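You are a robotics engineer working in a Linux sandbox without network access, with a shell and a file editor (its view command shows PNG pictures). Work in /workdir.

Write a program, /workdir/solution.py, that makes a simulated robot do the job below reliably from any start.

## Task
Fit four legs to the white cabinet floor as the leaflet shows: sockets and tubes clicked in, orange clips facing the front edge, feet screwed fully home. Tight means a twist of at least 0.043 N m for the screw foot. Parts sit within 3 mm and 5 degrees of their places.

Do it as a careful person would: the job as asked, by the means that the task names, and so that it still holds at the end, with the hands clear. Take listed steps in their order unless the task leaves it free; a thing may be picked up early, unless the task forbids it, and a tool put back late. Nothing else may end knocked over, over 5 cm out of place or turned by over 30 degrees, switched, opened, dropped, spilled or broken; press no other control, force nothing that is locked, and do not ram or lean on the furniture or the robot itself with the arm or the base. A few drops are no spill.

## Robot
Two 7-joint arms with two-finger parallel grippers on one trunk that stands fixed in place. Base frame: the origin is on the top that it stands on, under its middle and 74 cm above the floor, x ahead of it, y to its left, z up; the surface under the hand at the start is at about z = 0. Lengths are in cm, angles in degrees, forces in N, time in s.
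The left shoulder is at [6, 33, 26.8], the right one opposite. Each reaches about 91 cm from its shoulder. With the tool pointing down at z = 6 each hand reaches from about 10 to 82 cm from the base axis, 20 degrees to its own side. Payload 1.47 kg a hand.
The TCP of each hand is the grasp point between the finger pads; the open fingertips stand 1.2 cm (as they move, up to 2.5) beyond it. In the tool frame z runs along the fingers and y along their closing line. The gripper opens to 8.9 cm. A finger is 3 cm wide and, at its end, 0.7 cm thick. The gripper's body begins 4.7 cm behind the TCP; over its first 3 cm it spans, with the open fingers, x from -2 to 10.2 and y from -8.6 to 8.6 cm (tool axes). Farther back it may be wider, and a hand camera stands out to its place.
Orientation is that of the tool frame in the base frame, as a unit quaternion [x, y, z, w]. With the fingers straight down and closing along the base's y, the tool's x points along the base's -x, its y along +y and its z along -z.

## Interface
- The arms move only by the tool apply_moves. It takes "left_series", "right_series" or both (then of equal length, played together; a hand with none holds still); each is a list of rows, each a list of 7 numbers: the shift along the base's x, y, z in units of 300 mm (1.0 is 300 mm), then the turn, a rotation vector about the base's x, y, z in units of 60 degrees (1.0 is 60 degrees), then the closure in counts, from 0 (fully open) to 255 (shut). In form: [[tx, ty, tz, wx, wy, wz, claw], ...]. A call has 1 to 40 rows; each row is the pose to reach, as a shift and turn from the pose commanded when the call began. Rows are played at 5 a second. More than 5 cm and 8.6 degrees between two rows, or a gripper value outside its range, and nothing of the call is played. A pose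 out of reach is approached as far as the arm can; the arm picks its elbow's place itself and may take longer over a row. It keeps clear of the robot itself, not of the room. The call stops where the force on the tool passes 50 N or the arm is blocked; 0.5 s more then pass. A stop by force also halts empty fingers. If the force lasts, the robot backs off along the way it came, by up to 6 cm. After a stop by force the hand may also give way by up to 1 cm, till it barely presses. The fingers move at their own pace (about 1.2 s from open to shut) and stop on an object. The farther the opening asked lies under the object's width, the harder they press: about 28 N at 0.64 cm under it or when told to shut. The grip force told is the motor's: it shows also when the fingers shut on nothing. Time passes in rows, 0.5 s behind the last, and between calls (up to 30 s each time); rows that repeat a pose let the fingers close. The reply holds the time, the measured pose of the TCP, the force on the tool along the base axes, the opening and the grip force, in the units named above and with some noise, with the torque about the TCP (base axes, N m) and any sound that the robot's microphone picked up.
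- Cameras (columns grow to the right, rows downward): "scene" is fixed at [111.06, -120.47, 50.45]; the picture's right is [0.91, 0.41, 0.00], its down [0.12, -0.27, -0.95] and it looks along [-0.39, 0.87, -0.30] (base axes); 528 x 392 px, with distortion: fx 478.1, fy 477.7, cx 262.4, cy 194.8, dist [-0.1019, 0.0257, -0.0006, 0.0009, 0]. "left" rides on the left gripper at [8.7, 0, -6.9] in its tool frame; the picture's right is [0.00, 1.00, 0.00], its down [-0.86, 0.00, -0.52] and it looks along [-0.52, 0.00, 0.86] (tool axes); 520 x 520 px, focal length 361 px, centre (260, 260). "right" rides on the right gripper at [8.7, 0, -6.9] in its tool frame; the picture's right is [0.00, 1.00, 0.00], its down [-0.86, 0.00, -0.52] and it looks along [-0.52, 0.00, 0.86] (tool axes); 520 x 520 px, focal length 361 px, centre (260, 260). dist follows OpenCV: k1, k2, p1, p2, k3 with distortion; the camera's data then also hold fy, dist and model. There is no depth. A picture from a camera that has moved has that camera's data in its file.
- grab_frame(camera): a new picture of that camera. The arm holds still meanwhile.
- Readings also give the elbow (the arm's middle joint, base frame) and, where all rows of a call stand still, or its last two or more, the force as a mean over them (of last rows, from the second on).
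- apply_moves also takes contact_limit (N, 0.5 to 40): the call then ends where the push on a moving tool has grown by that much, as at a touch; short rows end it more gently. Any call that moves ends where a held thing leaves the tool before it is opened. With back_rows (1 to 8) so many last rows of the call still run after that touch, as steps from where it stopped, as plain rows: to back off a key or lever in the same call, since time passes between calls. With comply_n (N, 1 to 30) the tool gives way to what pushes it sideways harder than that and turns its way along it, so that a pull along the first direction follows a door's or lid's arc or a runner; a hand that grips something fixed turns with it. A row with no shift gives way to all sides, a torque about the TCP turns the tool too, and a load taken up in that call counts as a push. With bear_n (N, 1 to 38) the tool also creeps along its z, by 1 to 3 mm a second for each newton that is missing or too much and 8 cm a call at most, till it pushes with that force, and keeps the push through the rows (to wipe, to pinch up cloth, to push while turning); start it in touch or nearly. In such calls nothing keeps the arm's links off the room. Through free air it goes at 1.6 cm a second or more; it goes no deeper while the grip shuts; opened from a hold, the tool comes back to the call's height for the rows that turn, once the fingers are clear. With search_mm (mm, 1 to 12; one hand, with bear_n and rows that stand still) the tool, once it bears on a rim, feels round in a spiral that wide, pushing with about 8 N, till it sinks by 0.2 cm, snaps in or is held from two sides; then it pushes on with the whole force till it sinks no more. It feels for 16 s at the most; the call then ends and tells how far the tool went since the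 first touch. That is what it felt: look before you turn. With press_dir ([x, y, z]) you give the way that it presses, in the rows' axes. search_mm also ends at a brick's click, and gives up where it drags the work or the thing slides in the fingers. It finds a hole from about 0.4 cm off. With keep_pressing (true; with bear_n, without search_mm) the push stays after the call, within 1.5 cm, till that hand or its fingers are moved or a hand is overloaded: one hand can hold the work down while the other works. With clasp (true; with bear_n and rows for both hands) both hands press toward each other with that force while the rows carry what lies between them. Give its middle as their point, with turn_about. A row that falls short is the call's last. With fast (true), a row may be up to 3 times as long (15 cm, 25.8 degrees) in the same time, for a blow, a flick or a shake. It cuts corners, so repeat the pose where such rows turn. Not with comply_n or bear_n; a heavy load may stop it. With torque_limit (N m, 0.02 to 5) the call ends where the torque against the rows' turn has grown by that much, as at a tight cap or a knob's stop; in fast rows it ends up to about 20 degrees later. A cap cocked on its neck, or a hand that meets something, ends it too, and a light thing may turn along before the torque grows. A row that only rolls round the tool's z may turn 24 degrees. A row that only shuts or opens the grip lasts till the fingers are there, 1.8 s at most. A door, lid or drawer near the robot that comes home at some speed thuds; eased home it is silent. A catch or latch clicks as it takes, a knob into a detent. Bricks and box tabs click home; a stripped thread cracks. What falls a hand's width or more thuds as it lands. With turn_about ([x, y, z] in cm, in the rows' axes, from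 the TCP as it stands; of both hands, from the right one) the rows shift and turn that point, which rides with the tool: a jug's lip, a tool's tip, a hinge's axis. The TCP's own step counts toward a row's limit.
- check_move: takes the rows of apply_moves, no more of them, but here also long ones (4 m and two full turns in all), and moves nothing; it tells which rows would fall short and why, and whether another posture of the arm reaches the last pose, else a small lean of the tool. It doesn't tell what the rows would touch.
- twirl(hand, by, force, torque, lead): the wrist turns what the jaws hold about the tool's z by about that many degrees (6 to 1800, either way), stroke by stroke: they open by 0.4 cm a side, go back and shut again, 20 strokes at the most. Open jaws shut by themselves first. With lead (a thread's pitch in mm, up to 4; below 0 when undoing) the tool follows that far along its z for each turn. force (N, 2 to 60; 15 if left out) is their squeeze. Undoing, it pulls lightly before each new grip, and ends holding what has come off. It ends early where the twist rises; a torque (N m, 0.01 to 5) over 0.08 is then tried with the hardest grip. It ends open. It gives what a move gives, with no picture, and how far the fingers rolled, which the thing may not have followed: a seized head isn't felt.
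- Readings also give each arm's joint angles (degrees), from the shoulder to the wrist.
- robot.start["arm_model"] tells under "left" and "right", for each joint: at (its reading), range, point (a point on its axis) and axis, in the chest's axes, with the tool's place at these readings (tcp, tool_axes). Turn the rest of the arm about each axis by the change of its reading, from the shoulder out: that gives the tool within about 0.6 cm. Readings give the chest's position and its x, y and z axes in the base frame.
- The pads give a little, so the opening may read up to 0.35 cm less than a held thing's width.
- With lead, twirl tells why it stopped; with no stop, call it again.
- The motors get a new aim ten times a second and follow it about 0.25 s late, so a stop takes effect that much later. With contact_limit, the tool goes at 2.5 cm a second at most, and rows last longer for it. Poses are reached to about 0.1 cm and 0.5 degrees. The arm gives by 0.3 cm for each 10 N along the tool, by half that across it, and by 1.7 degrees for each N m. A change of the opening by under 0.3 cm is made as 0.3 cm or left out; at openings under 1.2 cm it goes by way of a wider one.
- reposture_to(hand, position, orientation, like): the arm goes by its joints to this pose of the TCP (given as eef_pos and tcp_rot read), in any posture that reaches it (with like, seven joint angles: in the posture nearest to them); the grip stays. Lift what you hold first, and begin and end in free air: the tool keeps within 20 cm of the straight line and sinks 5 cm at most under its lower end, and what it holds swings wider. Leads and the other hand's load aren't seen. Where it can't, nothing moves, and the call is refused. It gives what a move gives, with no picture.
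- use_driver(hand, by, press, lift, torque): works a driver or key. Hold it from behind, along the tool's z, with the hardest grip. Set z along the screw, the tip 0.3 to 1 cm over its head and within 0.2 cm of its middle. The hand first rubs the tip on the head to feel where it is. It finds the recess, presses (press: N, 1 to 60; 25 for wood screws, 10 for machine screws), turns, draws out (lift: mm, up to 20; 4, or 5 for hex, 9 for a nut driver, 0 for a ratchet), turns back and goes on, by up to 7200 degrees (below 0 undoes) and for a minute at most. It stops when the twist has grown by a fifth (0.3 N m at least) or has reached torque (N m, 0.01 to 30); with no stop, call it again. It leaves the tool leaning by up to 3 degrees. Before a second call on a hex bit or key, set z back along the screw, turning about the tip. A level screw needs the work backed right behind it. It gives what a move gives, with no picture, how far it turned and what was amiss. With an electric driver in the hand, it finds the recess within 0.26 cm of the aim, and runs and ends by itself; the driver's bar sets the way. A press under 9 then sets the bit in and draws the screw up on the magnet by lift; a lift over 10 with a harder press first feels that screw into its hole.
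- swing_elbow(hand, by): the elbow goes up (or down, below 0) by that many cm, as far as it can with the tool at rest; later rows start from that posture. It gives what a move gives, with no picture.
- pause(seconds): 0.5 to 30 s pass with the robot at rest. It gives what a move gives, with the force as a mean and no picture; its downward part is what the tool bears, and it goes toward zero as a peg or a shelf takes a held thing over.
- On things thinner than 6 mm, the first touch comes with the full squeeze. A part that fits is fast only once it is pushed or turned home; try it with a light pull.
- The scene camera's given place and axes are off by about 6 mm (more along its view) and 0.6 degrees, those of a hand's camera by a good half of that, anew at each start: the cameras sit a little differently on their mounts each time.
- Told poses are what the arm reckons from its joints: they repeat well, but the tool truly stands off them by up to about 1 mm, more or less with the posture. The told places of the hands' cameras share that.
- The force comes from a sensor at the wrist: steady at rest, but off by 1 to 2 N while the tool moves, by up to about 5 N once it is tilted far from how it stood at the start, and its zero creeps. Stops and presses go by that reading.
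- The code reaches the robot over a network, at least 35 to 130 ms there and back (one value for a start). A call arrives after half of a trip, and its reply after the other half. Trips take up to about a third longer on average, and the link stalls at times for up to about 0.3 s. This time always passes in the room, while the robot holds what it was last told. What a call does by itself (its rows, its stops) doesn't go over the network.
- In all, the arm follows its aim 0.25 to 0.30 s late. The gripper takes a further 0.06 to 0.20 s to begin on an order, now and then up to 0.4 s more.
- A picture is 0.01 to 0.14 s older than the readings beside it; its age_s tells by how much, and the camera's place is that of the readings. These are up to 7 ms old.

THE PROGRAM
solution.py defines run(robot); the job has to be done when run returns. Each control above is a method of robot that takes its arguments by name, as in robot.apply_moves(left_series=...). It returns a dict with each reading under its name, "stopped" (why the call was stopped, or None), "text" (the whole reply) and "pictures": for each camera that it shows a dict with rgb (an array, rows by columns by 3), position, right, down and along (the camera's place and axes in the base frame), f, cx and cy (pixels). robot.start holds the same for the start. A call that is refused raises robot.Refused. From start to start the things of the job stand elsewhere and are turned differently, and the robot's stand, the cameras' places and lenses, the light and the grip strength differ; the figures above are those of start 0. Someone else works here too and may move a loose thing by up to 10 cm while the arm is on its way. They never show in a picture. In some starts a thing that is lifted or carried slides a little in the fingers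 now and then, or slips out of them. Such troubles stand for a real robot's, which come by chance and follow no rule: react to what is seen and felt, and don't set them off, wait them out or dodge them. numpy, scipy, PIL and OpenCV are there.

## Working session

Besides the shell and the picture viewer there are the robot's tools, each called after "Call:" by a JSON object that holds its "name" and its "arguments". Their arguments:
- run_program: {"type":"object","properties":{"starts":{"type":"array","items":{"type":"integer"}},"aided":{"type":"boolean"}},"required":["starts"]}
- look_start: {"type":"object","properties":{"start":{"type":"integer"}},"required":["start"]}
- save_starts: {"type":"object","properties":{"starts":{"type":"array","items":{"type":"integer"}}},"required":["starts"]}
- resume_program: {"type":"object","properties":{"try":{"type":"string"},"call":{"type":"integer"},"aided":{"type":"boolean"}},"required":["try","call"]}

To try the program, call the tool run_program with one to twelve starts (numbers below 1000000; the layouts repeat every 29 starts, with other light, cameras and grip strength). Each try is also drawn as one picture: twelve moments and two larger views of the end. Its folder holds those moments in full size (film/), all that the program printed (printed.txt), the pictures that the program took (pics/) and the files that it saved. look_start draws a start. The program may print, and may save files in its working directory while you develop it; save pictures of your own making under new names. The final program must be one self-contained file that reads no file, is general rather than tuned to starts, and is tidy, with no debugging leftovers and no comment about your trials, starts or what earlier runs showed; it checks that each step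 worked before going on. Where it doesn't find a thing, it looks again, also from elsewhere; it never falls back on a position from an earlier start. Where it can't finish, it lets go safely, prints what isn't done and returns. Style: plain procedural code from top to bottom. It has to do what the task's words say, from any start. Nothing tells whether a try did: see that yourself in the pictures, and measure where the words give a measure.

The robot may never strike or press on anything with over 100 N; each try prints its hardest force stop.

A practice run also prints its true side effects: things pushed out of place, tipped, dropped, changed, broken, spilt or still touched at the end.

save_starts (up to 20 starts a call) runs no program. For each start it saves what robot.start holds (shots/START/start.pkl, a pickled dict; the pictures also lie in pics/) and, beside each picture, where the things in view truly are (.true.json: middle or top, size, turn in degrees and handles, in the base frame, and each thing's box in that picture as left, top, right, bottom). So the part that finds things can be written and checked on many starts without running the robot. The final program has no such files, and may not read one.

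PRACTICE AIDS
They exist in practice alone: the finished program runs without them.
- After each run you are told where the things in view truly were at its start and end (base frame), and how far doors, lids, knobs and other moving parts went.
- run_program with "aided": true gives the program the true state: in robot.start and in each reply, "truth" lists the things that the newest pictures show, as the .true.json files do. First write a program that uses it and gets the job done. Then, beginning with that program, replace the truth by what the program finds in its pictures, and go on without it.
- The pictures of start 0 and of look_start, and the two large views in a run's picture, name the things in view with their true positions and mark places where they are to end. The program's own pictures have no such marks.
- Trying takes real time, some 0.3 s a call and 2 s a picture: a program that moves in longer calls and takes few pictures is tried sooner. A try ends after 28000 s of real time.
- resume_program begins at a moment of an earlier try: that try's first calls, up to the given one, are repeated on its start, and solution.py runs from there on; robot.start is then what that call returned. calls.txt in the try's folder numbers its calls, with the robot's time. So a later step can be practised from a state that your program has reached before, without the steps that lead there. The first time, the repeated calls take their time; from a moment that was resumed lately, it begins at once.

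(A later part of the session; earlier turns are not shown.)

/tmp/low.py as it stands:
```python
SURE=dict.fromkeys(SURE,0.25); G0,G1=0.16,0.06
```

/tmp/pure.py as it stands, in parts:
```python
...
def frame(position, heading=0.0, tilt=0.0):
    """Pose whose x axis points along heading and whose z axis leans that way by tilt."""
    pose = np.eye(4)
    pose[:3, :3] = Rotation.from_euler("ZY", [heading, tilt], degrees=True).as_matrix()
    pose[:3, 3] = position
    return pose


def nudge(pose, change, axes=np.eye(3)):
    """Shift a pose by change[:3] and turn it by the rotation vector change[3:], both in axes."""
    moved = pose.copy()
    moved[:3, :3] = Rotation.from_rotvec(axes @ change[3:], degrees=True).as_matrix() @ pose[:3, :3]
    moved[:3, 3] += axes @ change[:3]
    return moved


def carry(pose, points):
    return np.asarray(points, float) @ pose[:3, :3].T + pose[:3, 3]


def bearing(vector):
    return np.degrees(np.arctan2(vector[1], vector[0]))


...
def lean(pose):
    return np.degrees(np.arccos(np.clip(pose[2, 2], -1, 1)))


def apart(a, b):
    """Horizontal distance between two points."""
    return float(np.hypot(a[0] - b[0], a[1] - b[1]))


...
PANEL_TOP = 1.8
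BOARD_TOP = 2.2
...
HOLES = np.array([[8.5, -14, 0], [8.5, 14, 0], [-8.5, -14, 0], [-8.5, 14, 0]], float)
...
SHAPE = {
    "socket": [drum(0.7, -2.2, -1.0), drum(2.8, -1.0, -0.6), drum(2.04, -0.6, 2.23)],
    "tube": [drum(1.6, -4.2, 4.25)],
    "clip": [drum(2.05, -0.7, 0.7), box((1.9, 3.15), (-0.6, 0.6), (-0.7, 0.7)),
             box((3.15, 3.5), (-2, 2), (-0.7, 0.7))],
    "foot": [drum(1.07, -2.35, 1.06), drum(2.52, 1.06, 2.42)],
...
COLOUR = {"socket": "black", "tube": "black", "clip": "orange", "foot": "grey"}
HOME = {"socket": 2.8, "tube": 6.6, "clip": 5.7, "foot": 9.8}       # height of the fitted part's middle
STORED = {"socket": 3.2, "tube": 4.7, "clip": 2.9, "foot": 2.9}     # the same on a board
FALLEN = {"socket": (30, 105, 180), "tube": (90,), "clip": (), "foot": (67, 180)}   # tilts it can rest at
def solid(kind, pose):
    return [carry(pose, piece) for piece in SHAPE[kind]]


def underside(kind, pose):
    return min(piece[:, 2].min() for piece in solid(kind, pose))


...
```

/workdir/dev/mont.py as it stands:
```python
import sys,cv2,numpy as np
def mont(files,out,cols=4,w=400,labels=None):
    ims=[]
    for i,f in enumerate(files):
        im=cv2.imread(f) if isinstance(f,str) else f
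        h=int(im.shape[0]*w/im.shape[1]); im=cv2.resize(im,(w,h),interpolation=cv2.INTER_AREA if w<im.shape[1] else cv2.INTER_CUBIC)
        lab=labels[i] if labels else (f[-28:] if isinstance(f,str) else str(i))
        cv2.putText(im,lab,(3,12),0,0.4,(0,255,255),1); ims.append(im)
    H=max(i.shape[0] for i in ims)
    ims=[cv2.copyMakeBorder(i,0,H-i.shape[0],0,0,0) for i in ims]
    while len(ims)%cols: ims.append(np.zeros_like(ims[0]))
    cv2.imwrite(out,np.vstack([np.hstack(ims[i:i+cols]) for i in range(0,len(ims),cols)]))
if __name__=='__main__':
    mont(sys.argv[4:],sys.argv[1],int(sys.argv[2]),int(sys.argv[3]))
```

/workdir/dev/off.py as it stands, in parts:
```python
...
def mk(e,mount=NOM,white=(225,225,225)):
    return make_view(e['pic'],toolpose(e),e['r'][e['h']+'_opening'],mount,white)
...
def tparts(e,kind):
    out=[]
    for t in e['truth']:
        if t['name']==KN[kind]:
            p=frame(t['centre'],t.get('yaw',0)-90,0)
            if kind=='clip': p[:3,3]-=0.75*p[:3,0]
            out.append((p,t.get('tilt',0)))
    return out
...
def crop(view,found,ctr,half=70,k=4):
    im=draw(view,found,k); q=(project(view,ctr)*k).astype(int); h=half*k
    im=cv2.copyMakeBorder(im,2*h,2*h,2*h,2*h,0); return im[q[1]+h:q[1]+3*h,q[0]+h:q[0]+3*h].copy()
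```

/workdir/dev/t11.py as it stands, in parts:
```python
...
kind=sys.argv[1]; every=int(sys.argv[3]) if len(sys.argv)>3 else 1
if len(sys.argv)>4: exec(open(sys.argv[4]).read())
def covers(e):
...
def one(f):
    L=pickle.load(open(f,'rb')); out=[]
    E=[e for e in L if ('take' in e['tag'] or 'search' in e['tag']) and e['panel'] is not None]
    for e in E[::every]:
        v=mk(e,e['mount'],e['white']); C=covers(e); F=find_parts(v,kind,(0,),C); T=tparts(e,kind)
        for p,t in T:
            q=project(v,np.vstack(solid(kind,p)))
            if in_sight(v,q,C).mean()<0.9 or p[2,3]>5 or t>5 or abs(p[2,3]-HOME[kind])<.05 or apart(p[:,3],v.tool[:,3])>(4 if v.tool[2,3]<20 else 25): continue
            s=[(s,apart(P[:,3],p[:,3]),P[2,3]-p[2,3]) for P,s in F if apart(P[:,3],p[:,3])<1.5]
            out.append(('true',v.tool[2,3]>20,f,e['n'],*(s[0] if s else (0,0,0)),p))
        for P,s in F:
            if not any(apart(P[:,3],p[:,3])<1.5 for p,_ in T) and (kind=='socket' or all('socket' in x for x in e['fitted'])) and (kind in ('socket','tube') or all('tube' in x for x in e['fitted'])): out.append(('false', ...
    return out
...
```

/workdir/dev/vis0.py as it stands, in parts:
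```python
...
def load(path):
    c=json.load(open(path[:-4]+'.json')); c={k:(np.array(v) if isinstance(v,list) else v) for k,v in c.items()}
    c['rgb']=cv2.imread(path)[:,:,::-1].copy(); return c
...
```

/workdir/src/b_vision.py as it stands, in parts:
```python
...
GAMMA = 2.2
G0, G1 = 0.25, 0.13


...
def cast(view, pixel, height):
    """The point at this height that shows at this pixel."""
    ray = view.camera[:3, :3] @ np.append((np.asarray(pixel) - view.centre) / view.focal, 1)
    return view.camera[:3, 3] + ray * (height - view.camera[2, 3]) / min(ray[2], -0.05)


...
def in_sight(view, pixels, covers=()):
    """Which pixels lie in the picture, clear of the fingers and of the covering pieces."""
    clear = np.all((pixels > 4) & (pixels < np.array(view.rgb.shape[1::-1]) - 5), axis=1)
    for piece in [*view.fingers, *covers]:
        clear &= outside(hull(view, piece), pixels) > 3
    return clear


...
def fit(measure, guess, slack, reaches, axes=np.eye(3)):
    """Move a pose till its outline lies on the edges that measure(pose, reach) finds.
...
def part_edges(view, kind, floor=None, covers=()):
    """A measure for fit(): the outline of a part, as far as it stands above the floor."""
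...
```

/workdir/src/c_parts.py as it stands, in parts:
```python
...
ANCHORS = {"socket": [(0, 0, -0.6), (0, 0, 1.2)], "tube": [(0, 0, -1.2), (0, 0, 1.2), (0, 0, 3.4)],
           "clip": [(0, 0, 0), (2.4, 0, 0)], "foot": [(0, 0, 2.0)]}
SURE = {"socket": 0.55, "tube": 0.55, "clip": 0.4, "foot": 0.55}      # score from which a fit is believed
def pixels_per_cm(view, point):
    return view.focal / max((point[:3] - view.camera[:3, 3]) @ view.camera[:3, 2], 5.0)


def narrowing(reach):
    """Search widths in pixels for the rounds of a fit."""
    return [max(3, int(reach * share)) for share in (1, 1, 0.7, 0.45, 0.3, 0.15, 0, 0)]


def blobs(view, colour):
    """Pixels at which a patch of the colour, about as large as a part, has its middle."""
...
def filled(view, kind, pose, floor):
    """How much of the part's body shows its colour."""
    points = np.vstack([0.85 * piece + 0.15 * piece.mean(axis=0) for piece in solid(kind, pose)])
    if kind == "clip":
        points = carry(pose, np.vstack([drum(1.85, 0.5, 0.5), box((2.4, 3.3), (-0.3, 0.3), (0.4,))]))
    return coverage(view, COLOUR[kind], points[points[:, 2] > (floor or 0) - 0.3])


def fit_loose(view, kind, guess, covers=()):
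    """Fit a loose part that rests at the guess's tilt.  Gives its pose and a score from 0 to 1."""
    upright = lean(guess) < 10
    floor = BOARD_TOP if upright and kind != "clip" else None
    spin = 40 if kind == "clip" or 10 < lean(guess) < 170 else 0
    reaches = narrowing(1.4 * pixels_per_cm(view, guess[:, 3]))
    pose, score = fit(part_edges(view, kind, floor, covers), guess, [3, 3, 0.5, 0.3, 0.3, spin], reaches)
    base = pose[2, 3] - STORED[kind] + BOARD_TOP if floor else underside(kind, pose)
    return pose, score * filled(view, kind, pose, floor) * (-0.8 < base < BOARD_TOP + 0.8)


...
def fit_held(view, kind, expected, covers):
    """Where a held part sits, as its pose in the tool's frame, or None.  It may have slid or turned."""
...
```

```bash
cd /workdir; for g in "0.35,0.22" "0.4,0.25" "0.35,0.18"; do echo "SURE=dict.fromkeys(SURE,0.25); G0,G1=$g" > /tmp/low.py; echo $g; python3 dev/t11.py foot 'runs/01[457]_*/log.pkl' 1 /tmp/low.py; done
cat > dev/t12.py <<'E'
# held-part benchmark: python3 dev/t12.py 'glob' [patch]
exec(open('/workdir/dev/off.py').read())
from multiprocessing import Pool
if len(sys.argv)>2: exec(open(sys.argv[2]).read())
GH={"socket": 2.2, "tube": 3.3, "clip": 2.1, "foot": 2.9}
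def covers(e):
    return [pc for leg in range(4) for k in e['fitted'][leg] for pc in solid(k,frame((*carry(e['panel'],HOLES[leg])[:2],HOME[k]),bearing(e['panel'][:,0])))]
def one(f):
    L=pickle.load(open(f,'rb')); out=[]
    for e in L:
        if 'insert' not in e['tag'] and 'line_up' not in e['tag']: continue
        v=mk(e,e['mount'],e['white']); c=[(np.linalg.norm(p[:3,3]-v.tool[:3,3]),k,p,t) for k in SHAPE for p,t in tparts(e,k)]
        d,kind,P,t=min(c,key=lambda x:x[0])
        if d>5: continue
        C=covers(e) if COLOUR[kind]=='black' else ()
        exp=np.linalg.inv(v.tool)@P; exp[:3,3]=[0,0,GH[kind]]
        st=fit(part_edges(v,kind,None,C),P,[.1,.1,.1,0,0,2],(4,3,3),v.tool[:3,:3])[1]
        H=fit_held(v,kind,exp,C); s=None
        if isinstance(H,tuple): H,s=H
        out.append((kind,f,e['n'],st,s,None if H is None else v.tool[:3,:3].T@((v.tool@H)[:3,3]-P[:3,3]),None if H is None else lean(v.tool@H)-t,P))
    return out
R=sum(Pool(2).map(one,sorted(glob.glob(sys.argv[1]))),[])
for kind in SHAPE:
    T=[r for r in R if r[0]==kind]; E=np.array([r[5] for r in T if r[5] is not None])
    print(kind,len(T),'none',len(T)-len(E),'score at truth',np.sort([r[3] for r in T])[:8],'med %.2f'%np.median([r[3] for r in T]),'|x|',np.sort(abs(E[:,0]))[::-1][:6],'|z|',np.sort(abs(E[:,2]))[::-1][:4],'lean',np.sort([abs(r[6]) for r in T if r[6] is not None])[::-1][:4])
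ims=[];lab=[]
for kind,f,n,st,s,err,_,p in sorted(R,key=lambda r:r[3])[:18]:
    e=[e for e in pickle.load(open(f,'rb')) if e['n']==n][0]; v=mk(e,e['mount'],e['white'])
    ims.append(crop(v,[part_edges(v,kind)(p,3)],p[:3,3],110,2)); lab.append(f'{f[9:16]} {n} {st:.2f} {s and round(s,2)} {err is not None and round(err[0],2)}')
mont(ims,'pics/m1.png',6,220,lab)
E
echo "G0,G1=0.35,0.22" > /tmp/low.py; python3 dev/t12.py 'runs/01[457]_*/log.pkl' /tmp/low.py
```

```text
0.35,0.22
far 273 low [0.64 0.65 0.66 0.66 0.66 0.66 0.66 0.66 0.66 0.67] med 0.80 err [0.41 0.82 1.06] dz [-1.35 -0.49  0.23] | false [0.49 0.47 0.45 0.43 0.42 0.42 0.41 0.4 ]
near 62 low [0.7  0.71 0.75 0.77 0.78 0.81 0.81 0.81 0.82 0.82] med 0.87 err [0.05 0.11 0.16] dz [-0.17 -0.08  0.04] | false [0.31 0.3  0.28]
0.4,0.25
far 273 low [0.59 0.62 0.63 0.63 0.63 0.63 0.63 0.63 0.64 0.64] med 0.79 err [0.36 0.67 1.1 ] dz [-1.28 -0.45  0.2 ] | false [0.49 0.45 0.43 0.42 0.42 0.4  0.4  0.39]
near 62 low [0.8  0.81 0.82 0.82 0.84 0.84 0.85 0.85 0.85 0.86] med 0.90 err [0.05 0.1  0.15] dz [-0.17 -0.07  0.04] | false [0.35 0.31 0.29 0.27]
0.35,0.18
far 273 low [0.63 0.65 0.65 0.66 0.66 0.66 0.67 0.67 0.67 0.67] med 0.81 err [0.42 0.83 1.03] dz [-1.34 -0.53  0.19] | false [0.49 0.45 0.43 0.42 0.42 0.42 0.4  0.39]
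near 62 low [0.64 0.66 0.71 0.73 0.74 0.77 0.77 0.78 0.79 0.79] med 0.86 err [0.05 0.11 0.16] dz [-0.17 -0.08  0.03] | false [0.35 0.31 0.27]
socket 45 none 0 score at truth [0.75 0.81 0.83 0.84 0.85 0.85 0.87 0.87] med 0.93 |x| [0.14 0.12 0.1  0.1  0.09 0.08] |z| [0.12 0.1  0.1  0.09] lean [1. 1. 1. 1.]
tube 40 none 0 score at truth [0.53 0.61 0.62 0.63 0.64 0.67 0.71 0.75] med 0.91 |x| [0.2  0.2  0.19 0.17 0.16 0.13] |z| [0.19 0.19 0.18 0.17] lean [1. 1. 1. 1.]
clip 18 none 0 score at truth [0.61 0.7  0.71 0.8  0.83 0.83 0.86 0.88] med 0.89 |x| [0.17 0.14 0.13 0.12 0.11 0.09] |z| [0.14 0.13 0.12 0.12] lean [1.33 1.27 1.12 1.  ]
foot 32 none 0 score at truth [0.48 0.51 0.51 0.51 0.61 0.63 0.65 0.68] med 0.86 |x| [0.64 0.35 0.35 0.21 0.11 0.1 ] |z| [0.42 0.16 0.16 0.13] lean [8.11 7.82 1.   1.  ]
```

View /workdir/pics/m1.png

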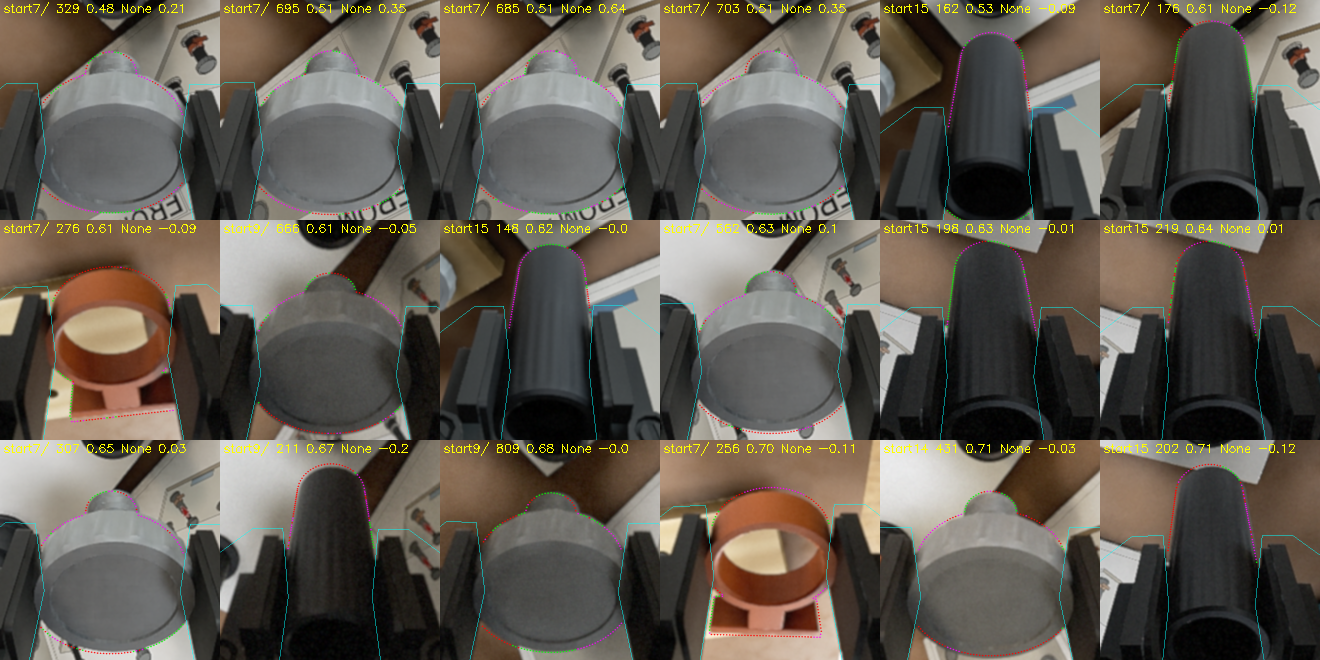

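```bash
cd /workdir; cp -r src /tmp/src_v1; python3 - <<'E'
def sub(f,a,b):
    s=open(f).read(); assert s.count(a)==1,(f,a,s.count(a)); open(f,'w').write(s.replace(a,b))
sub('src/b_vision.py','G0, G1 = 0.25, 0.13\n','')
sub('src/b_vision.py','G0, G1)','0.39, 0.245)')
s=open('src/c_parts.py').read()
a=s.index('def fit_loose')
s=s[:a]+'''def fit_loose(view, kind, guess, covers=(), rounds=8):
    """Fit a loose part that rests about as the guess does.  Gives its pose and a score from 0 to 1."""
    upright, lying = lean(guess) < 10, 10 < lean(guess) < 170
    floor = BOARD_TOP if upright and kind != "clip" else None
    slack = [3, 3, 0.5, 0.3, 0.3, 40 if lying or kind == "clip" else 0]
    reaches = narrowing(1.4 * pixels_per_cm(view, guess[:, 3]))
    pose, score = fit(part_edges(view, kind, floor, covers), guess, slack, reaches if rounds == 8 else reaches[1:6:2])
    base = pose[2, 3] - STORED[kind] + BOARD_TOP if floor else underside(kind, pose)
    return pose, score * filled(view, kind, pose, floor) * (-0.8 < base < BOARD_TOP + 2.2)


def guesses(view, kind, pixel, tilt):
    """Poses at this tilt in which a part on the table, the panel or a board would cover the pixel."""
    turns = range(0, 360, 45) if kind == "clip" or 0 < tilt < 180 else (0,)
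    rest = -underside(kind, frame((0, 0, 0), 0, tilt))
    heights = {rest, rest + 2.0} if tilt or kind == "clip" else {STORED[kind], rest + PANEL_TOP}
    for heading, anchor, height in itertools.product(turns, ANCHORS[kind], heights):
        guess = frame((0, 0, height), heading, tilt)
        anchor = carry(guess, anchor)
        guess[:2, 3] = (cast(view, pixel, anchor[2]) - anchor)[:2]
        yield guess


def find_parts(view, kind, covers=(), fallen=False):
    """The loose parts of a kind that the view shows upright, or also fallen, as (pose, score), best first."""
    found = []
    for pixel in blobs(view, COLOUR[kind])[:14]:
        if not 25 < cast(view, pixel, BOARD_TOP)[0] < 85 or not in_sight(view, pixel[None], covers)[0]:
            continue
        for tilt in (0, *FALLEN[kind]) if fallen else (0,):
            rough = sorted((fit_loose(view, kind, guess, covers, 3) for guess in guesses(view, kind, pixel, tilt)),
                           key=lambda result: -result[1])
            found += [fit_loose(view, kind, pose, covers) for pose, score in rough[:3] if score > 0.15]
    distinct = []
    for pose, score in sorted(found, key=lambda result: -result[1]):
        if score > SURE[kind] and all(apart(pose[:, 3], other[:, 3]) > 3.5 for other, _ in distinct):
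            distinct.append((pose, score))
    return distinct


def fit_held(view, kind, expected, covers):
    """Where a held part sits, as its pose in the tool's frame, and a score.  It may have slid or turned."""
    measure = part_edges(view, kind, None, covers)
    axes = view.tool[:3, :3]
    spin = 10 if kind == "clip" else 0
    best, best_score = view.tool @ expected, 0.0
    for tilt, tilt_slack in ((0, 0), (0, 4), (15, 6), (-15, 6), (35, 6), (-35, 6)):
        for along, down in itertools.product((0, 1, -1), (0, 1)):
            guess = nudge(view.tool @ expected, np.array([along, 0, down, 0, tilt, 0]), axes)
            pose, score = fit(measure, guess, [0.5, 0.1, 0.5, 0, tilt_slack, spin], narrowing(16), axes)
            if score > best_score + 0.04:
                best, best_score = pose, score
        if tilt_slack and best_score > 0.75:
            break
    return np.linalg.inv(view.tool) @ best, best_score
'''
open('src/c_parts.py','w').write(s)
sub('dev/t11.py','find_parts(v,kind,(0,),C)','find_parts(v,kind,C,FALL)')
sub('dev/t11.py',"if len(sys.argv)>4:","FALL=False\nif len(sys.argv)>4:")
E
echo "SURE=dict.fromkeys(SURE,0.25)" > /tmp/low.py
for k in foot socket tube clip; do echo $k; python3 dev/t11.py $k 'runs/01[57]_*/log.pkl' 2 /tmp/low.py; done;  echo "SURE=dict.fromkeys(SURE,0.25); FALL=True" > /tmp/low.py; for k in foot socket tube; do echo $k; time python3 dev/t11.py $k 'runs/017_*/log.pkl' 6 /tmp/low.py; done 2>&1 | grep -v -E '^$|user|sys'
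```

```text
foot
far 113 low [0.66 0.68 0.69 0.69 0.7  0.7  0.71 0.71 0.71 0.72] med 0.85 err [0.51 0.94 1.16] dz [-1.88 -0.79  0.63] | false [0.49 0.45 0.45 0.42 0.41 0.39 0.39 0.39]
near 26 low [0.81 0.81 0.84 0.84 0.84 0.85 0.86 0.87 0.87 0.88] med 0.90 err [0.06 0.09 0.16] dz [-0.13 -0.07  0.04] | false [0.38 0.32]
socket
far 36 low [0.88 0.9  0.97 0.97 0.97 0.98 0.99 0.99 0.99 0.99] med 1.00 err [0.08 0.14 0.21] dz [-0.11 -0.03  0.18] | false [0.68 0.37 0.32 0.32 0.32 0.31 0.3  0.29]
near 36 low [0.76 0.81 0.9  0.93 0.93 0.94 0.97 0.97 0.98 0.98] med 1.00 err [0.06 0.12 0.15] dz [-0.05 -0.    0.05] | false [0.68 0.61 0.58 0.49 0.49 0.48 0.47 0.47]
tube
far 68 low [0.83 0.85 0.86 0.88 0.89 0.89 0.89 0.89 0.9  0.9 ] med 0.97 err [0.15 0.23 0.37] dz [-0.27  0.3   1.1 ] | false [0.56 0.51 0.48 0.47 0.45 0.38 0.38 0.31]
near 32 low [0.69 0.73 0.73 0.74 0.77 0.78 0.81 0.81 0.83 0.83] med 0.87 err [0.1  0.16 0.18] dz [-0.18 -0.1  -0.03] | false [0.43 0.36 0.36 0.35 0.34 0.31 0.27]
clip
far 42 low [0.65 0.66 0.66 0.68 0.69 0.7  0.7  0.7  0.72 0.74] med 0.87 err [0.26 0.69 1.03] dz [-2.85 -0.71 -0.03] | false []
near 20 low [0.71 0.72 0.73 0.74 0.74 0.77 0.89 0.92 0.93 0.93] med 0.94 err [0.08 0.11 0.16] dz [-0.13 -0.05  0.04] | false []
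foot
far 83 low [0.   0.   0.   0.   0.68 0.72 0.75 0.76 0.78 0.79] med 0.92 err [0.71 1.23 1.4 ] dz [-1.86  1.    3.08] | false [0.96 0.96 0.52 0.49 0.48 0.47 0.47 0.45]
near 1 low [0.96] med 0.96 err [0.06 0.06 0.06] dz [0.04 0.04 0.04] | false []
real	0m31.187s
socket
numpy/_core/fromnumeric.py:3860: RuntimeWarning: Mean of empty slice.
  return _methods._mean(a, axis=axis, dtype=dtype,
numpy/_core/_methods.py:144: RuntimeWarning: invalid value encountered in scalar divide
  ret = ret.dtype.type(ret / rcount)
far 24 low [0.89 0.97 0.98 1.   1.   1.   1.   1.   1.   1.  ] med 1.00 err [0.09 0.16 0.22] dz [-1.76 -0.1   0.18] | false [0.71 0.45 0.42 0.42 0.41 0.4  0.39 0.38]
Traceback (most recent call last):
  File "/workdir/dev/t11.py", line 25, in <module>
    print('far' if far else 'near',len(T),'low',np.sort([r[4] for r in T])[:10],'med %.2f'%np.median([r[4] for r in T]),'err',np.percentile([r[5] for r in T],[50,90,100]),'dz',np.percentile([r[6] for r in T],[0,50,100]),'| false',np.sort([r[4] for r in Fa])[::-1][:8])
                                                                                                                              ~~~~~~~~~~~~~^^^^^^^^^^^^^^^^^^^^^^^^^^^^^^^
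IndexError: index -1 is out of bounds for axis 0 with size 0
real	1m34.988s
tube
numpy/_core/fromnumeric.py:3860: RuntimeWarning: Mean of empty slice.
  return _methods._mean(a, axis=axis, dtype=dtype,
numpy/_core/_methods.py:144: RuntimeWarning: invalid value encountered in scalar divide
  ret = ret.dtype.type(ret / rcount)
far 48 low [0.83 0.86 0.88 0.89 0.89 0.9  0.9  0.91 0.92 0.92] med 0.97 err [0.15 0.23 0.37] dz [-0.27  0.32  1.1 ] | false [0.56 0.51 0.48 0.47 0.45 0.45 0.41 0.41]
Traceback (most recent call last):
  File "/workdir/dev/t11.py", line 25, in <module>
    print('far' if far else 'near',len(T),'low',np.sort([r[4] for r in T])[:10],'med %.2f'%np.median([r[4] for r in T]),'err',np.percentile([r[5] for r in T],[50,90,100]),'dz',np.percentile([r[6] for r in T],[0,50,100]),'| false',np.sort([r[4] for r in Fa])[::-1][:8])
                                                                                                                              ~~~~~~~~~~~~~^^^^^^^^^^^^^^^^^^^^^^^^^^^^^^^
IndexError: index -1 is out of bounds for axis 0 with size 0
real	0m58.141s
```

```bash
cd /workdir; wc -l src/*.py dev/shim.py; cat dev/build.sh; cat src/a_model.py src/b_vision.py
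```

```text
   96 src/a_model.py
  231 src/b_vision.py
   98 src/c_parts.py
  181 src/d_motion.py
  362 src/e_job.py
   70 dev/shim.py
 1038 total
#!/bin/sh
cd /workdir; cat src/*.py > /tmp/pure.py; if [ "$1" = pure ]; then cp /tmp/pure.py solution.py; else cat /tmp/pure.py dev/shim.py $1 > solution.py; fi; python3 -m py_compile solution.py && wc -l solution.py
"""Fit four legs to the cabinet floor: sockets, tubes, toe-kick clips, screw feet.

Lengths are in cm, angles in degrees, forces in N.  A pose is a 4 x 4 matrix in the base frame.
Things are located by fitting the outlines of their known shapes to the hand cameras' pictures.
"""
import itertools
from types import SimpleNamespace

import cv2
import numpy as np
from scipy.spatial.transform import Rotation


# ---------------------------------------------------------------- geometry

def frame(position, heading=0.0, tilt=0.0):
    """Pose whose x axis points along heading and whose z axis leans that way by tilt."""
    pose = np.eye(4)
    pose[:3, :3] = Rotation.from_euler("ZY", [heading, tilt], degrees=True).as_matrix()
    pose[:3, 3] = position
    return pose


def nudge(pose, change, axes=np.eye(3)):
    """Shift a pose by change[:3] and turn it by the rotation vector change[3:], both in axes."""
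    moved = pose.copy()
    moved[:3, :3] = Rotation.from_rotvec(axes @ change[3:], degrees=True).as_matrix() @ pose[:3, :3]
    moved[:3, 3] += axes @ change[:3]
    return moved


def carry(pose, points):
    return np.asarray(points, float) @ pose[:3, :3].T + pose[:3, 3]


def bearing(vector):
    return np.degrees(np.arctan2(vector[1], vector[0]))


def wrap(angle, period=360.0):
    return (angle + period / 2) % period - period / 2


def lean(pose):
    return np.degrees(np.arccos(np.clip(pose[2, 2], -1, 1)))


def apart(a, b):
    """Horizontal distance between two points."""
    return float(np.hypot(a[0] - b[0], a[1] - b[1]))


def ramp(value, zero, one):
    return np.clip((value - zero) / (one - zero), 0, 1)


def drum(radius, low, high):
    angles = np.linspace(0, 2 * np.pi, 40, endpoint=False)
    return np.array([[radius * np.cos(a), radius * np.sin(a), z] for z in (low, high) for a in angles])


def box(xs, ys, zs):
    return np.array(list(itertools.product(xs, ys, zs)), float)


# ---------------------------------------------------------------- the kit

PANEL_TOP = 1.8
BOARD_TOP = 2.2
PANEL_HALF = np.array([13.5, 19.0])     # the panel's x axis points to its front edge
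HOLES = np.array([[8.5, -14, 0], [8.5, 14, 0], [-8.5, -14, 0], [-8.5, 14, 0]], float)
FRONT_LEGS = (0, 1)
HOLE_RADIUS = 0.75
LABEL = np.array([11.6, 0, 0])
LABEL_LENGTH = 11.0

# Convex pieces of each part, about its middle (the clip: about its ring, plate along x).
SHAPE = {
    "socket": [drum(0.7, -2.2, -1.0), drum(2.8, -1.0, -0.6), drum(2.04, -0.6, 2.23)],
    "tube": [drum(1.6, -4.2, 4.25)],
    "clip": [drum(2.05, -0.7, 0.7), box((1.9, 3.15), (-0.6, 0.6), (-0.7, 0.7)),
             box((3.15, 3.5), (-2, 2), (-0.7, 0.7))],
    "foot": [drum(1.07, -2.35, 1.06), drum(2.52, 1.06, 2.42)],
}
COLOUR = {"socket": "black", "tube": "black", "clip": "orange", "foot": "grey"}
HOME = {"socket": 2.8, "tube": 6.6, "clip": 5.7, "foot": 9.8}       # height of the fitted part's middle
STORED = {"socket": 3.2, "tube": 4.7, "clip": 2.9, "foot": 2.9}     # the same on a board
FALLEN = {"socket": (30, 105, 180), "tube": (90,), "clip": (), "foot": (67, 180)}   # tilts it can rest at


def solid(kind, pose):
    return [carry(pose, piece) for piece in SHAPE[kind]]


def underside(kind, pose):
    return min(piece[:, 2].min() for piece in solid(kind, pose))


# ---------------------------------------------------------------- pictures

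GAMMA = 2.2


def make_view(picture, tool, opening, mount, white):
    """A picture with its corrected camera pose, colour maps and the fingers that hide a part of it."""
    linear = cv2.GaussianBlur((np.asarray(picture["rgb"], np.float32) / np.float32(white)) ** GAMMA, (0, 0), 0.7)
    rgb = linear ** (1 / GAMMA)
    red, green, blue = rgb.transpose(2, 0, 1)
    light = rgb.mean(axis=2)
    warmth, redness = (red - blue) / np.sqrt(red + 0.1), (red - green) / np.sqrt(red + 0.1)
    neutral = ramp(warmth, 0.28, 0.19) * ramp(warmth, -0.22, -0.12)
    colours = {
        "black": neutral * ramp(light, 0.6, 0.42),
        "grey": neutral * ramp(light, 0.06, 0.13) * ramp((red - blue) / (red + 0.05), 0.39, 0.245),
        "white": neutral * ramp(light, 0.3, 0.45),
        "hole": ramp(light, 0.65, 0.4),
        "blue": ramp(warmth, -0.2, -0.4),
        "orange": np.maximum(ramp(redness, 0.22, 0.3), ramp((red - green) / (red + 0.02), 0.5, 0.6)),
    }
    tip = 1.3 + 1.3 * np.sqrt(max(0.0, 1 - (opening / 8.9) ** 2))
    finger = np.vstack([box((-1.6, 1.6), (opening / 2, opening / 2 + 1.0), (tip,)),
                        box((-1.6, 1.6), (opening / 2, 7.0), (-4.7,))])
    return SimpleNamespace(
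        rgb=rgb, linear=linear, colours=colours, camera=tool @ mount, tool=tool, focal=picture["f"],
        centre=np.array([picture["cx"], picture["cy"]]),
        fingers=[carry(tool, finger * [1, side, 1]) for side in (1, -1)])


def project(view, points):
    local = (np.asarray(points, float) - view.camera[:3, 3]) @ view.camera[:3, :3]
    return view.centre + view.focal * local[..., :2] / np.maximum(local[..., 2:], 0.5)


def cast(view, pixel, height):
    """The point at this height that shows at this pixel."""
    ray = view.camera[:3, :3] @ np.append((np.asarray(pixel) - view.centre) / view.focal, 1)
    return view.camera[:3, 3] + ray * (height - view.camera[2, 3]) / min(ray[2], -0.05)


def sample(image, pixels):
    pixels = np.atleast_2d(pixels).astype(np.float32)
    grid = pixels if pixels.ndim == 3 else pixels[None]
    values = cv2.remap(image, grid, None, cv2.INTER_LINEAR, borderMode=cv2.BORDER_REPLICATE)
    return values if pixels.ndim == 3 else values[0]


def hull(view, piece):
    """Corners of a convex piece's outline: in space, in the picture, and the sides' outward normals."""
    pixels = project(view, piece)
    order = cv2.convexHull(pixels.astype(np.float32), returnPoints=False)[:, 0]
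    sides = pixels[np.roll(order, -1)] - pixels[order]
    normals = sides[:, ::-1] * [1, -1] / (np.linalg.norm(sides, axis=1, keepdims=True) + 1e-9)
    return piece[order], pixels[order], normals


def in_sight(view, pixels, covers=()):
    """Which pixels lie in the picture, clear of the fingers and of the covering pieces."""
    clear = np.all((pixels > 4) & (pixels < np.array(view.rgb.shape[1::-1]) - 5), axis=1)
    for piece in [*view.fingers, *covers]:
        clear &= outside(hull(view, piece), pixels) > 3
    return clear


def outside(shape, pixels):
    _, corners, normals = shape
    return (pixels @ normals.T - np.sum(corners * normals, axis=1)).max(axis=1)


def outline(view, pieces):
    """Points along the joint outline of convex pieces, with their outward normals in the picture."""
    shapes = [hull(view, piece) for piece in pieces]
    points, normals = [], []
    for shape in shapes:
        corners, pixels, sides = shape
        lengths = np.linalg.norm(np.roll(pixels, -1, axis=0) - pixels, axis=1)
        ends = np.cumsum(lengths)
        along = np.linspace(0, ends[-1], int(np.clip(ends[-1] / 3, 16, 400)), endpoint=False)
        side = np.minimum(np.searchsorted(ends, along, "right"), len(ends) - 1)
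        rest = ((ends[side] - along) / (lengths[side] + 1e-9))[:, None]
        spots = corners[side] * rest + np.roll(corners, -1, axis=0)[side] * (1 - rest)
        free = np.ones(len(spots), bool)
        for other in shapes:
            if other is not shape:
                free &= outside(other, project(view, spots)) > 0.5
        points.append(spots[free])
        normals.append(sides[side][free])
    return np.vstack(points), np.vstack(normals)


def edges(view, colour, points, normals, reach, covers=()):
    """Look across an outline for the edge of a colour, up to reach pixels to either side.

    Gives for the points in sight: the point, the pixels it moves across the outline for each cm
    along the base axes, the pixels to the edge that was found, and how distinct that is (0 to 1).
    """
    seen = in_sight(view, project(view, points), covers)
    points, normals = points[seen], normals[seen]
    if not len(points):
        return points, points, np.zeros(0), np.zeros(0)
    pixels = project(view, points)
    steps = np.arange(-reach - 3, reach + 4)
    lines = pixels[:, None] + steps[None, :, None] * normals[:, None]
    rgb, linear, paint = (sample(image, lines) for image in (view.rgb, view.linear, view.colours[colour]))
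    jump = np.linalg.norm(linear[:, 2:] - linear[:, :-2], axis=2)
    ridge = jump[:, 2:-2] >= np.maximum(jump[:, 1:-3], jump[:, 3:-1])
    contrast = np.linalg.norm(rgb[:, 4:-2] - rgb[:, 2:-4], axis=2)
    proof = ridge * np.sqrt(contrast) * np.maximum(paint[:, :-6], paint[:, 1:-5]) * (1 - 0.6 * paint[:, 6:])
    best = np.argmax(proof * np.exp(-0.7 * (steps[3:-3] / reach) ** 2), axis=1)
    rows = np.arange(len(best))
    before, peak, after = (jump[rows, best + k] for k in (1, 2, 3))
    offset = steps[3:-3][best] + np.clip(0.5 * (after - before) / (2 * peak - before - after + 1e-6), -0.5, 0.5)
    slope = np.column_stack([np.sum((project(view, points + 0.01 * axis) - pixels) * normals, axis=1) / 0.01
                             for axis in np.eye(3)])
    return points, slope, offset, ramp(proof[rows, best], 0.08, 0.3)


def leverage(points, slope, origin, axes):
    """Pixels that outline points move for a shift along, and a turn about, the axes through origin."""
    return np.hstack([slope @ axes, np.radians(np.cross(points - origin, slope) @ axes)])


def trust(offset, distinct, reach):
    return distinct / (1 + (offset / max(0.6, reach / 4)) ** 2)


def fit(measure, guess, slack, reaches, axes=np.eye(3)):
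    """Move a pose till its outline lies on the edges that measure(pose, reach) finds.

    slack tells how far the guess may be off along and about the axes.  Gives the pose and the
    share of its outline in sight that lies on an edge.
    """
    stiffness = np.diag(1 / np.maximum(slack, 1e-4) ** 2)
    change = np.zeros(6)
    pose = guess
    for reach in reaches:
        points, slope, offset, distinct = measure(pose, reach)
        if len(points) < 12:
            return guess, 0.0
        gain = leverage(points, slope, pose[:3, 3], axes)
        weighted = gain.T * trust(offset, distinct, reach) / max(1.0, reach / 3) ** 2
        change += np.linalg.solve(weighted @ gain + stiffness, weighted @ offset - stiffness @ change)
        pose = nudge(guess, change, axes)
    _, _, offset, distinct = measure(pose, 3)
    return pose, float(np.sum(distinct * ramp(np.abs(offset), 2.0, 1.0)) / max(len(offset), 30))


def part_edges(view, kind, floor=None, covers=()):
    """A measure for fit(): the outline of a part, as far as it stands above the floor."""
    def measure(pose, reach):
        pieces = solid(kind, pose)
        if floor is not None:
            pieces = [np.maximum(piece, [-np.inf, -np.inf, floor]) for piece in pieces]
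        return edges(view, COLOUR[kind], *outline(view, pieces), reach, covers)
    return measure


def panel_edges(view, covers=(), holes=range(4)):
    """A measure for fit(): the panel's open holes and those top edges that show no side face."""
    def measure(panel, reach):
        points, normals = [], []
        camera = carry(np.linalg.inv(panel), view.camera[:3, 3])
        for axis, sign in itertools.product((0, 1), (1, -1)):
            if sign * camera[axis] < PANEL_HALF[axis] - 0.5:
                line = np.zeros((60, 3))
                line[:, axis] = sign * PANEL_HALF[axis]
                line[:, 1 - axis] = np.linspace(-0.97, 0.97, 60) * PANEL_HALF[1 - axis]
                line = carry(panel, line)
                way = project(view, line + 0.01 * panel[:3, 1 - axis]) - project(view, line)
                normal = way[:, ::-1] * [1, -1] / (np.linalg.norm(way, axis=1, keepdims=True) + 1e-9)
                outward = project(view, line + 0.01 * sign * panel[:3, axis]) - project(view, line)
                points.append(line)
                normals.append(normal * np.sign(np.sum(normal * outward, axis=1, keepdims=True)))
        found = [edges(view, "white", np.vstack(points), np.vstack(normals), reach, covers)]
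        for leg in holes:
            rim = carry(panel, drum(HOLE_RADIUS, 0, 0)[:40] + HOLES[leg])
            found.append(edges(view, "hole", *outline(view, [rim]), reach, covers))
        return tuple(np.concatenate(column) for column in zip(*found))
    return measure


# ---------------------------------------------------------------- finding the panel

def find_panel(view, covers=(), holes=range(4)):
    """The pose of the panel's top face, from its blue label and its edges, or None."""
    blue = cv2.morphologyEx((view.colours["blue"] > 0.5).astype(np.uint8), cv2.MORPH_CLOSE, np.ones((7, 7)))
    face = box(np.linspace(-12, 9, 8), np.linspace(-17.5, 17.5, 12), (0,))
    best, best_score = None, 0.65
    for border in cv2.findContours(blue, cv2.RETR_EXTERNAL, cv2.CHAIN_APPROX_SIMPLE)[0]:
        corners = np.float32([cast(view, pixel, PANEL_TOP)[:2] for pixel in border[:, 0]])
        middle, size, angle = cv2.minAreaRect(corners)
        if not (6 < max(size) < 13 and 1.5 < min(size) < 4.5):
            continue
        for turn, side in itertools.product((0, 180), (0, 1, -1)):
            guess = frame((*middle, PANEL_TOP), angle + turn + 90 * (size[0] > size[1]))
            guess[:3, 3] = carry(guess, [0, side * (LABEL_LENGTH - max(size)) / 2, 0] - LABEL)
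            if coverage(view, "white", carry(guess, face), covers) > 0.8:
                panel, score = fit(panel_edges(view, covers, holes), guess, [2, 2, 1, 1, 1, 5], (16, 12, 8, 5, 3, 3))
                if score > best_score:
                    best, best_score = frame((*panel[:2, 3], PANEL_TOP), bearing(panel[:, 0])), score
    return best


def coverage(view, colour, points, covers=()):
    """How much of these points has the colour, if half of them are in sight."""
    pixels = project(view, points)
    seen = in_sight(view, pixels, covers)
    return float(sample(view.colours[colour], pixels[seen]).mean()) if 2 * seen.sum() > len(seen) else 0.0


def solve_mount(views, mount, panel):
    """Correct a camera's mount and the panel's pose till all views of the panel agree."""
    free = np.array([0.6] * 3 + [0.7] * 3 + [3, 3, 1e-4, 1e-4, 1e-4, 3])
    change = np.zeros(12)
    for reach in (24, 16, 10, 6, 4, 3, 3):
        normal, pull, scores = np.diag(free ** -2), -change / free ** 2, []
        for view in views:
            view.camera = view.tool @ nudge(mount, change[:6], mount[:3, :3])
            pose = nudge(panel, change[6:])
            points, slope, offset, distinct = panel_edges(view)(pose, reach)
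            gain = np.hstack([-leverage(points, slope, view.camera[:3, 3], view.camera[:3, :3]),
                              leverage(points, slope, pose[:3, 3], np.eye(3))])
            weighted = gain.T * trust(offset, distinct, reach)
            normal += weighted @ gain
            pull += weighted @ offset
            scores.extend(distinct * ramp(np.abs(offset), 2.5, 1.5))
        change += np.linalg.solve(normal, pull)
    return nudge(mount, change[:6], mount[:3, :3]), nudge(panel, change[6:]), float(np.mean(scores))
```

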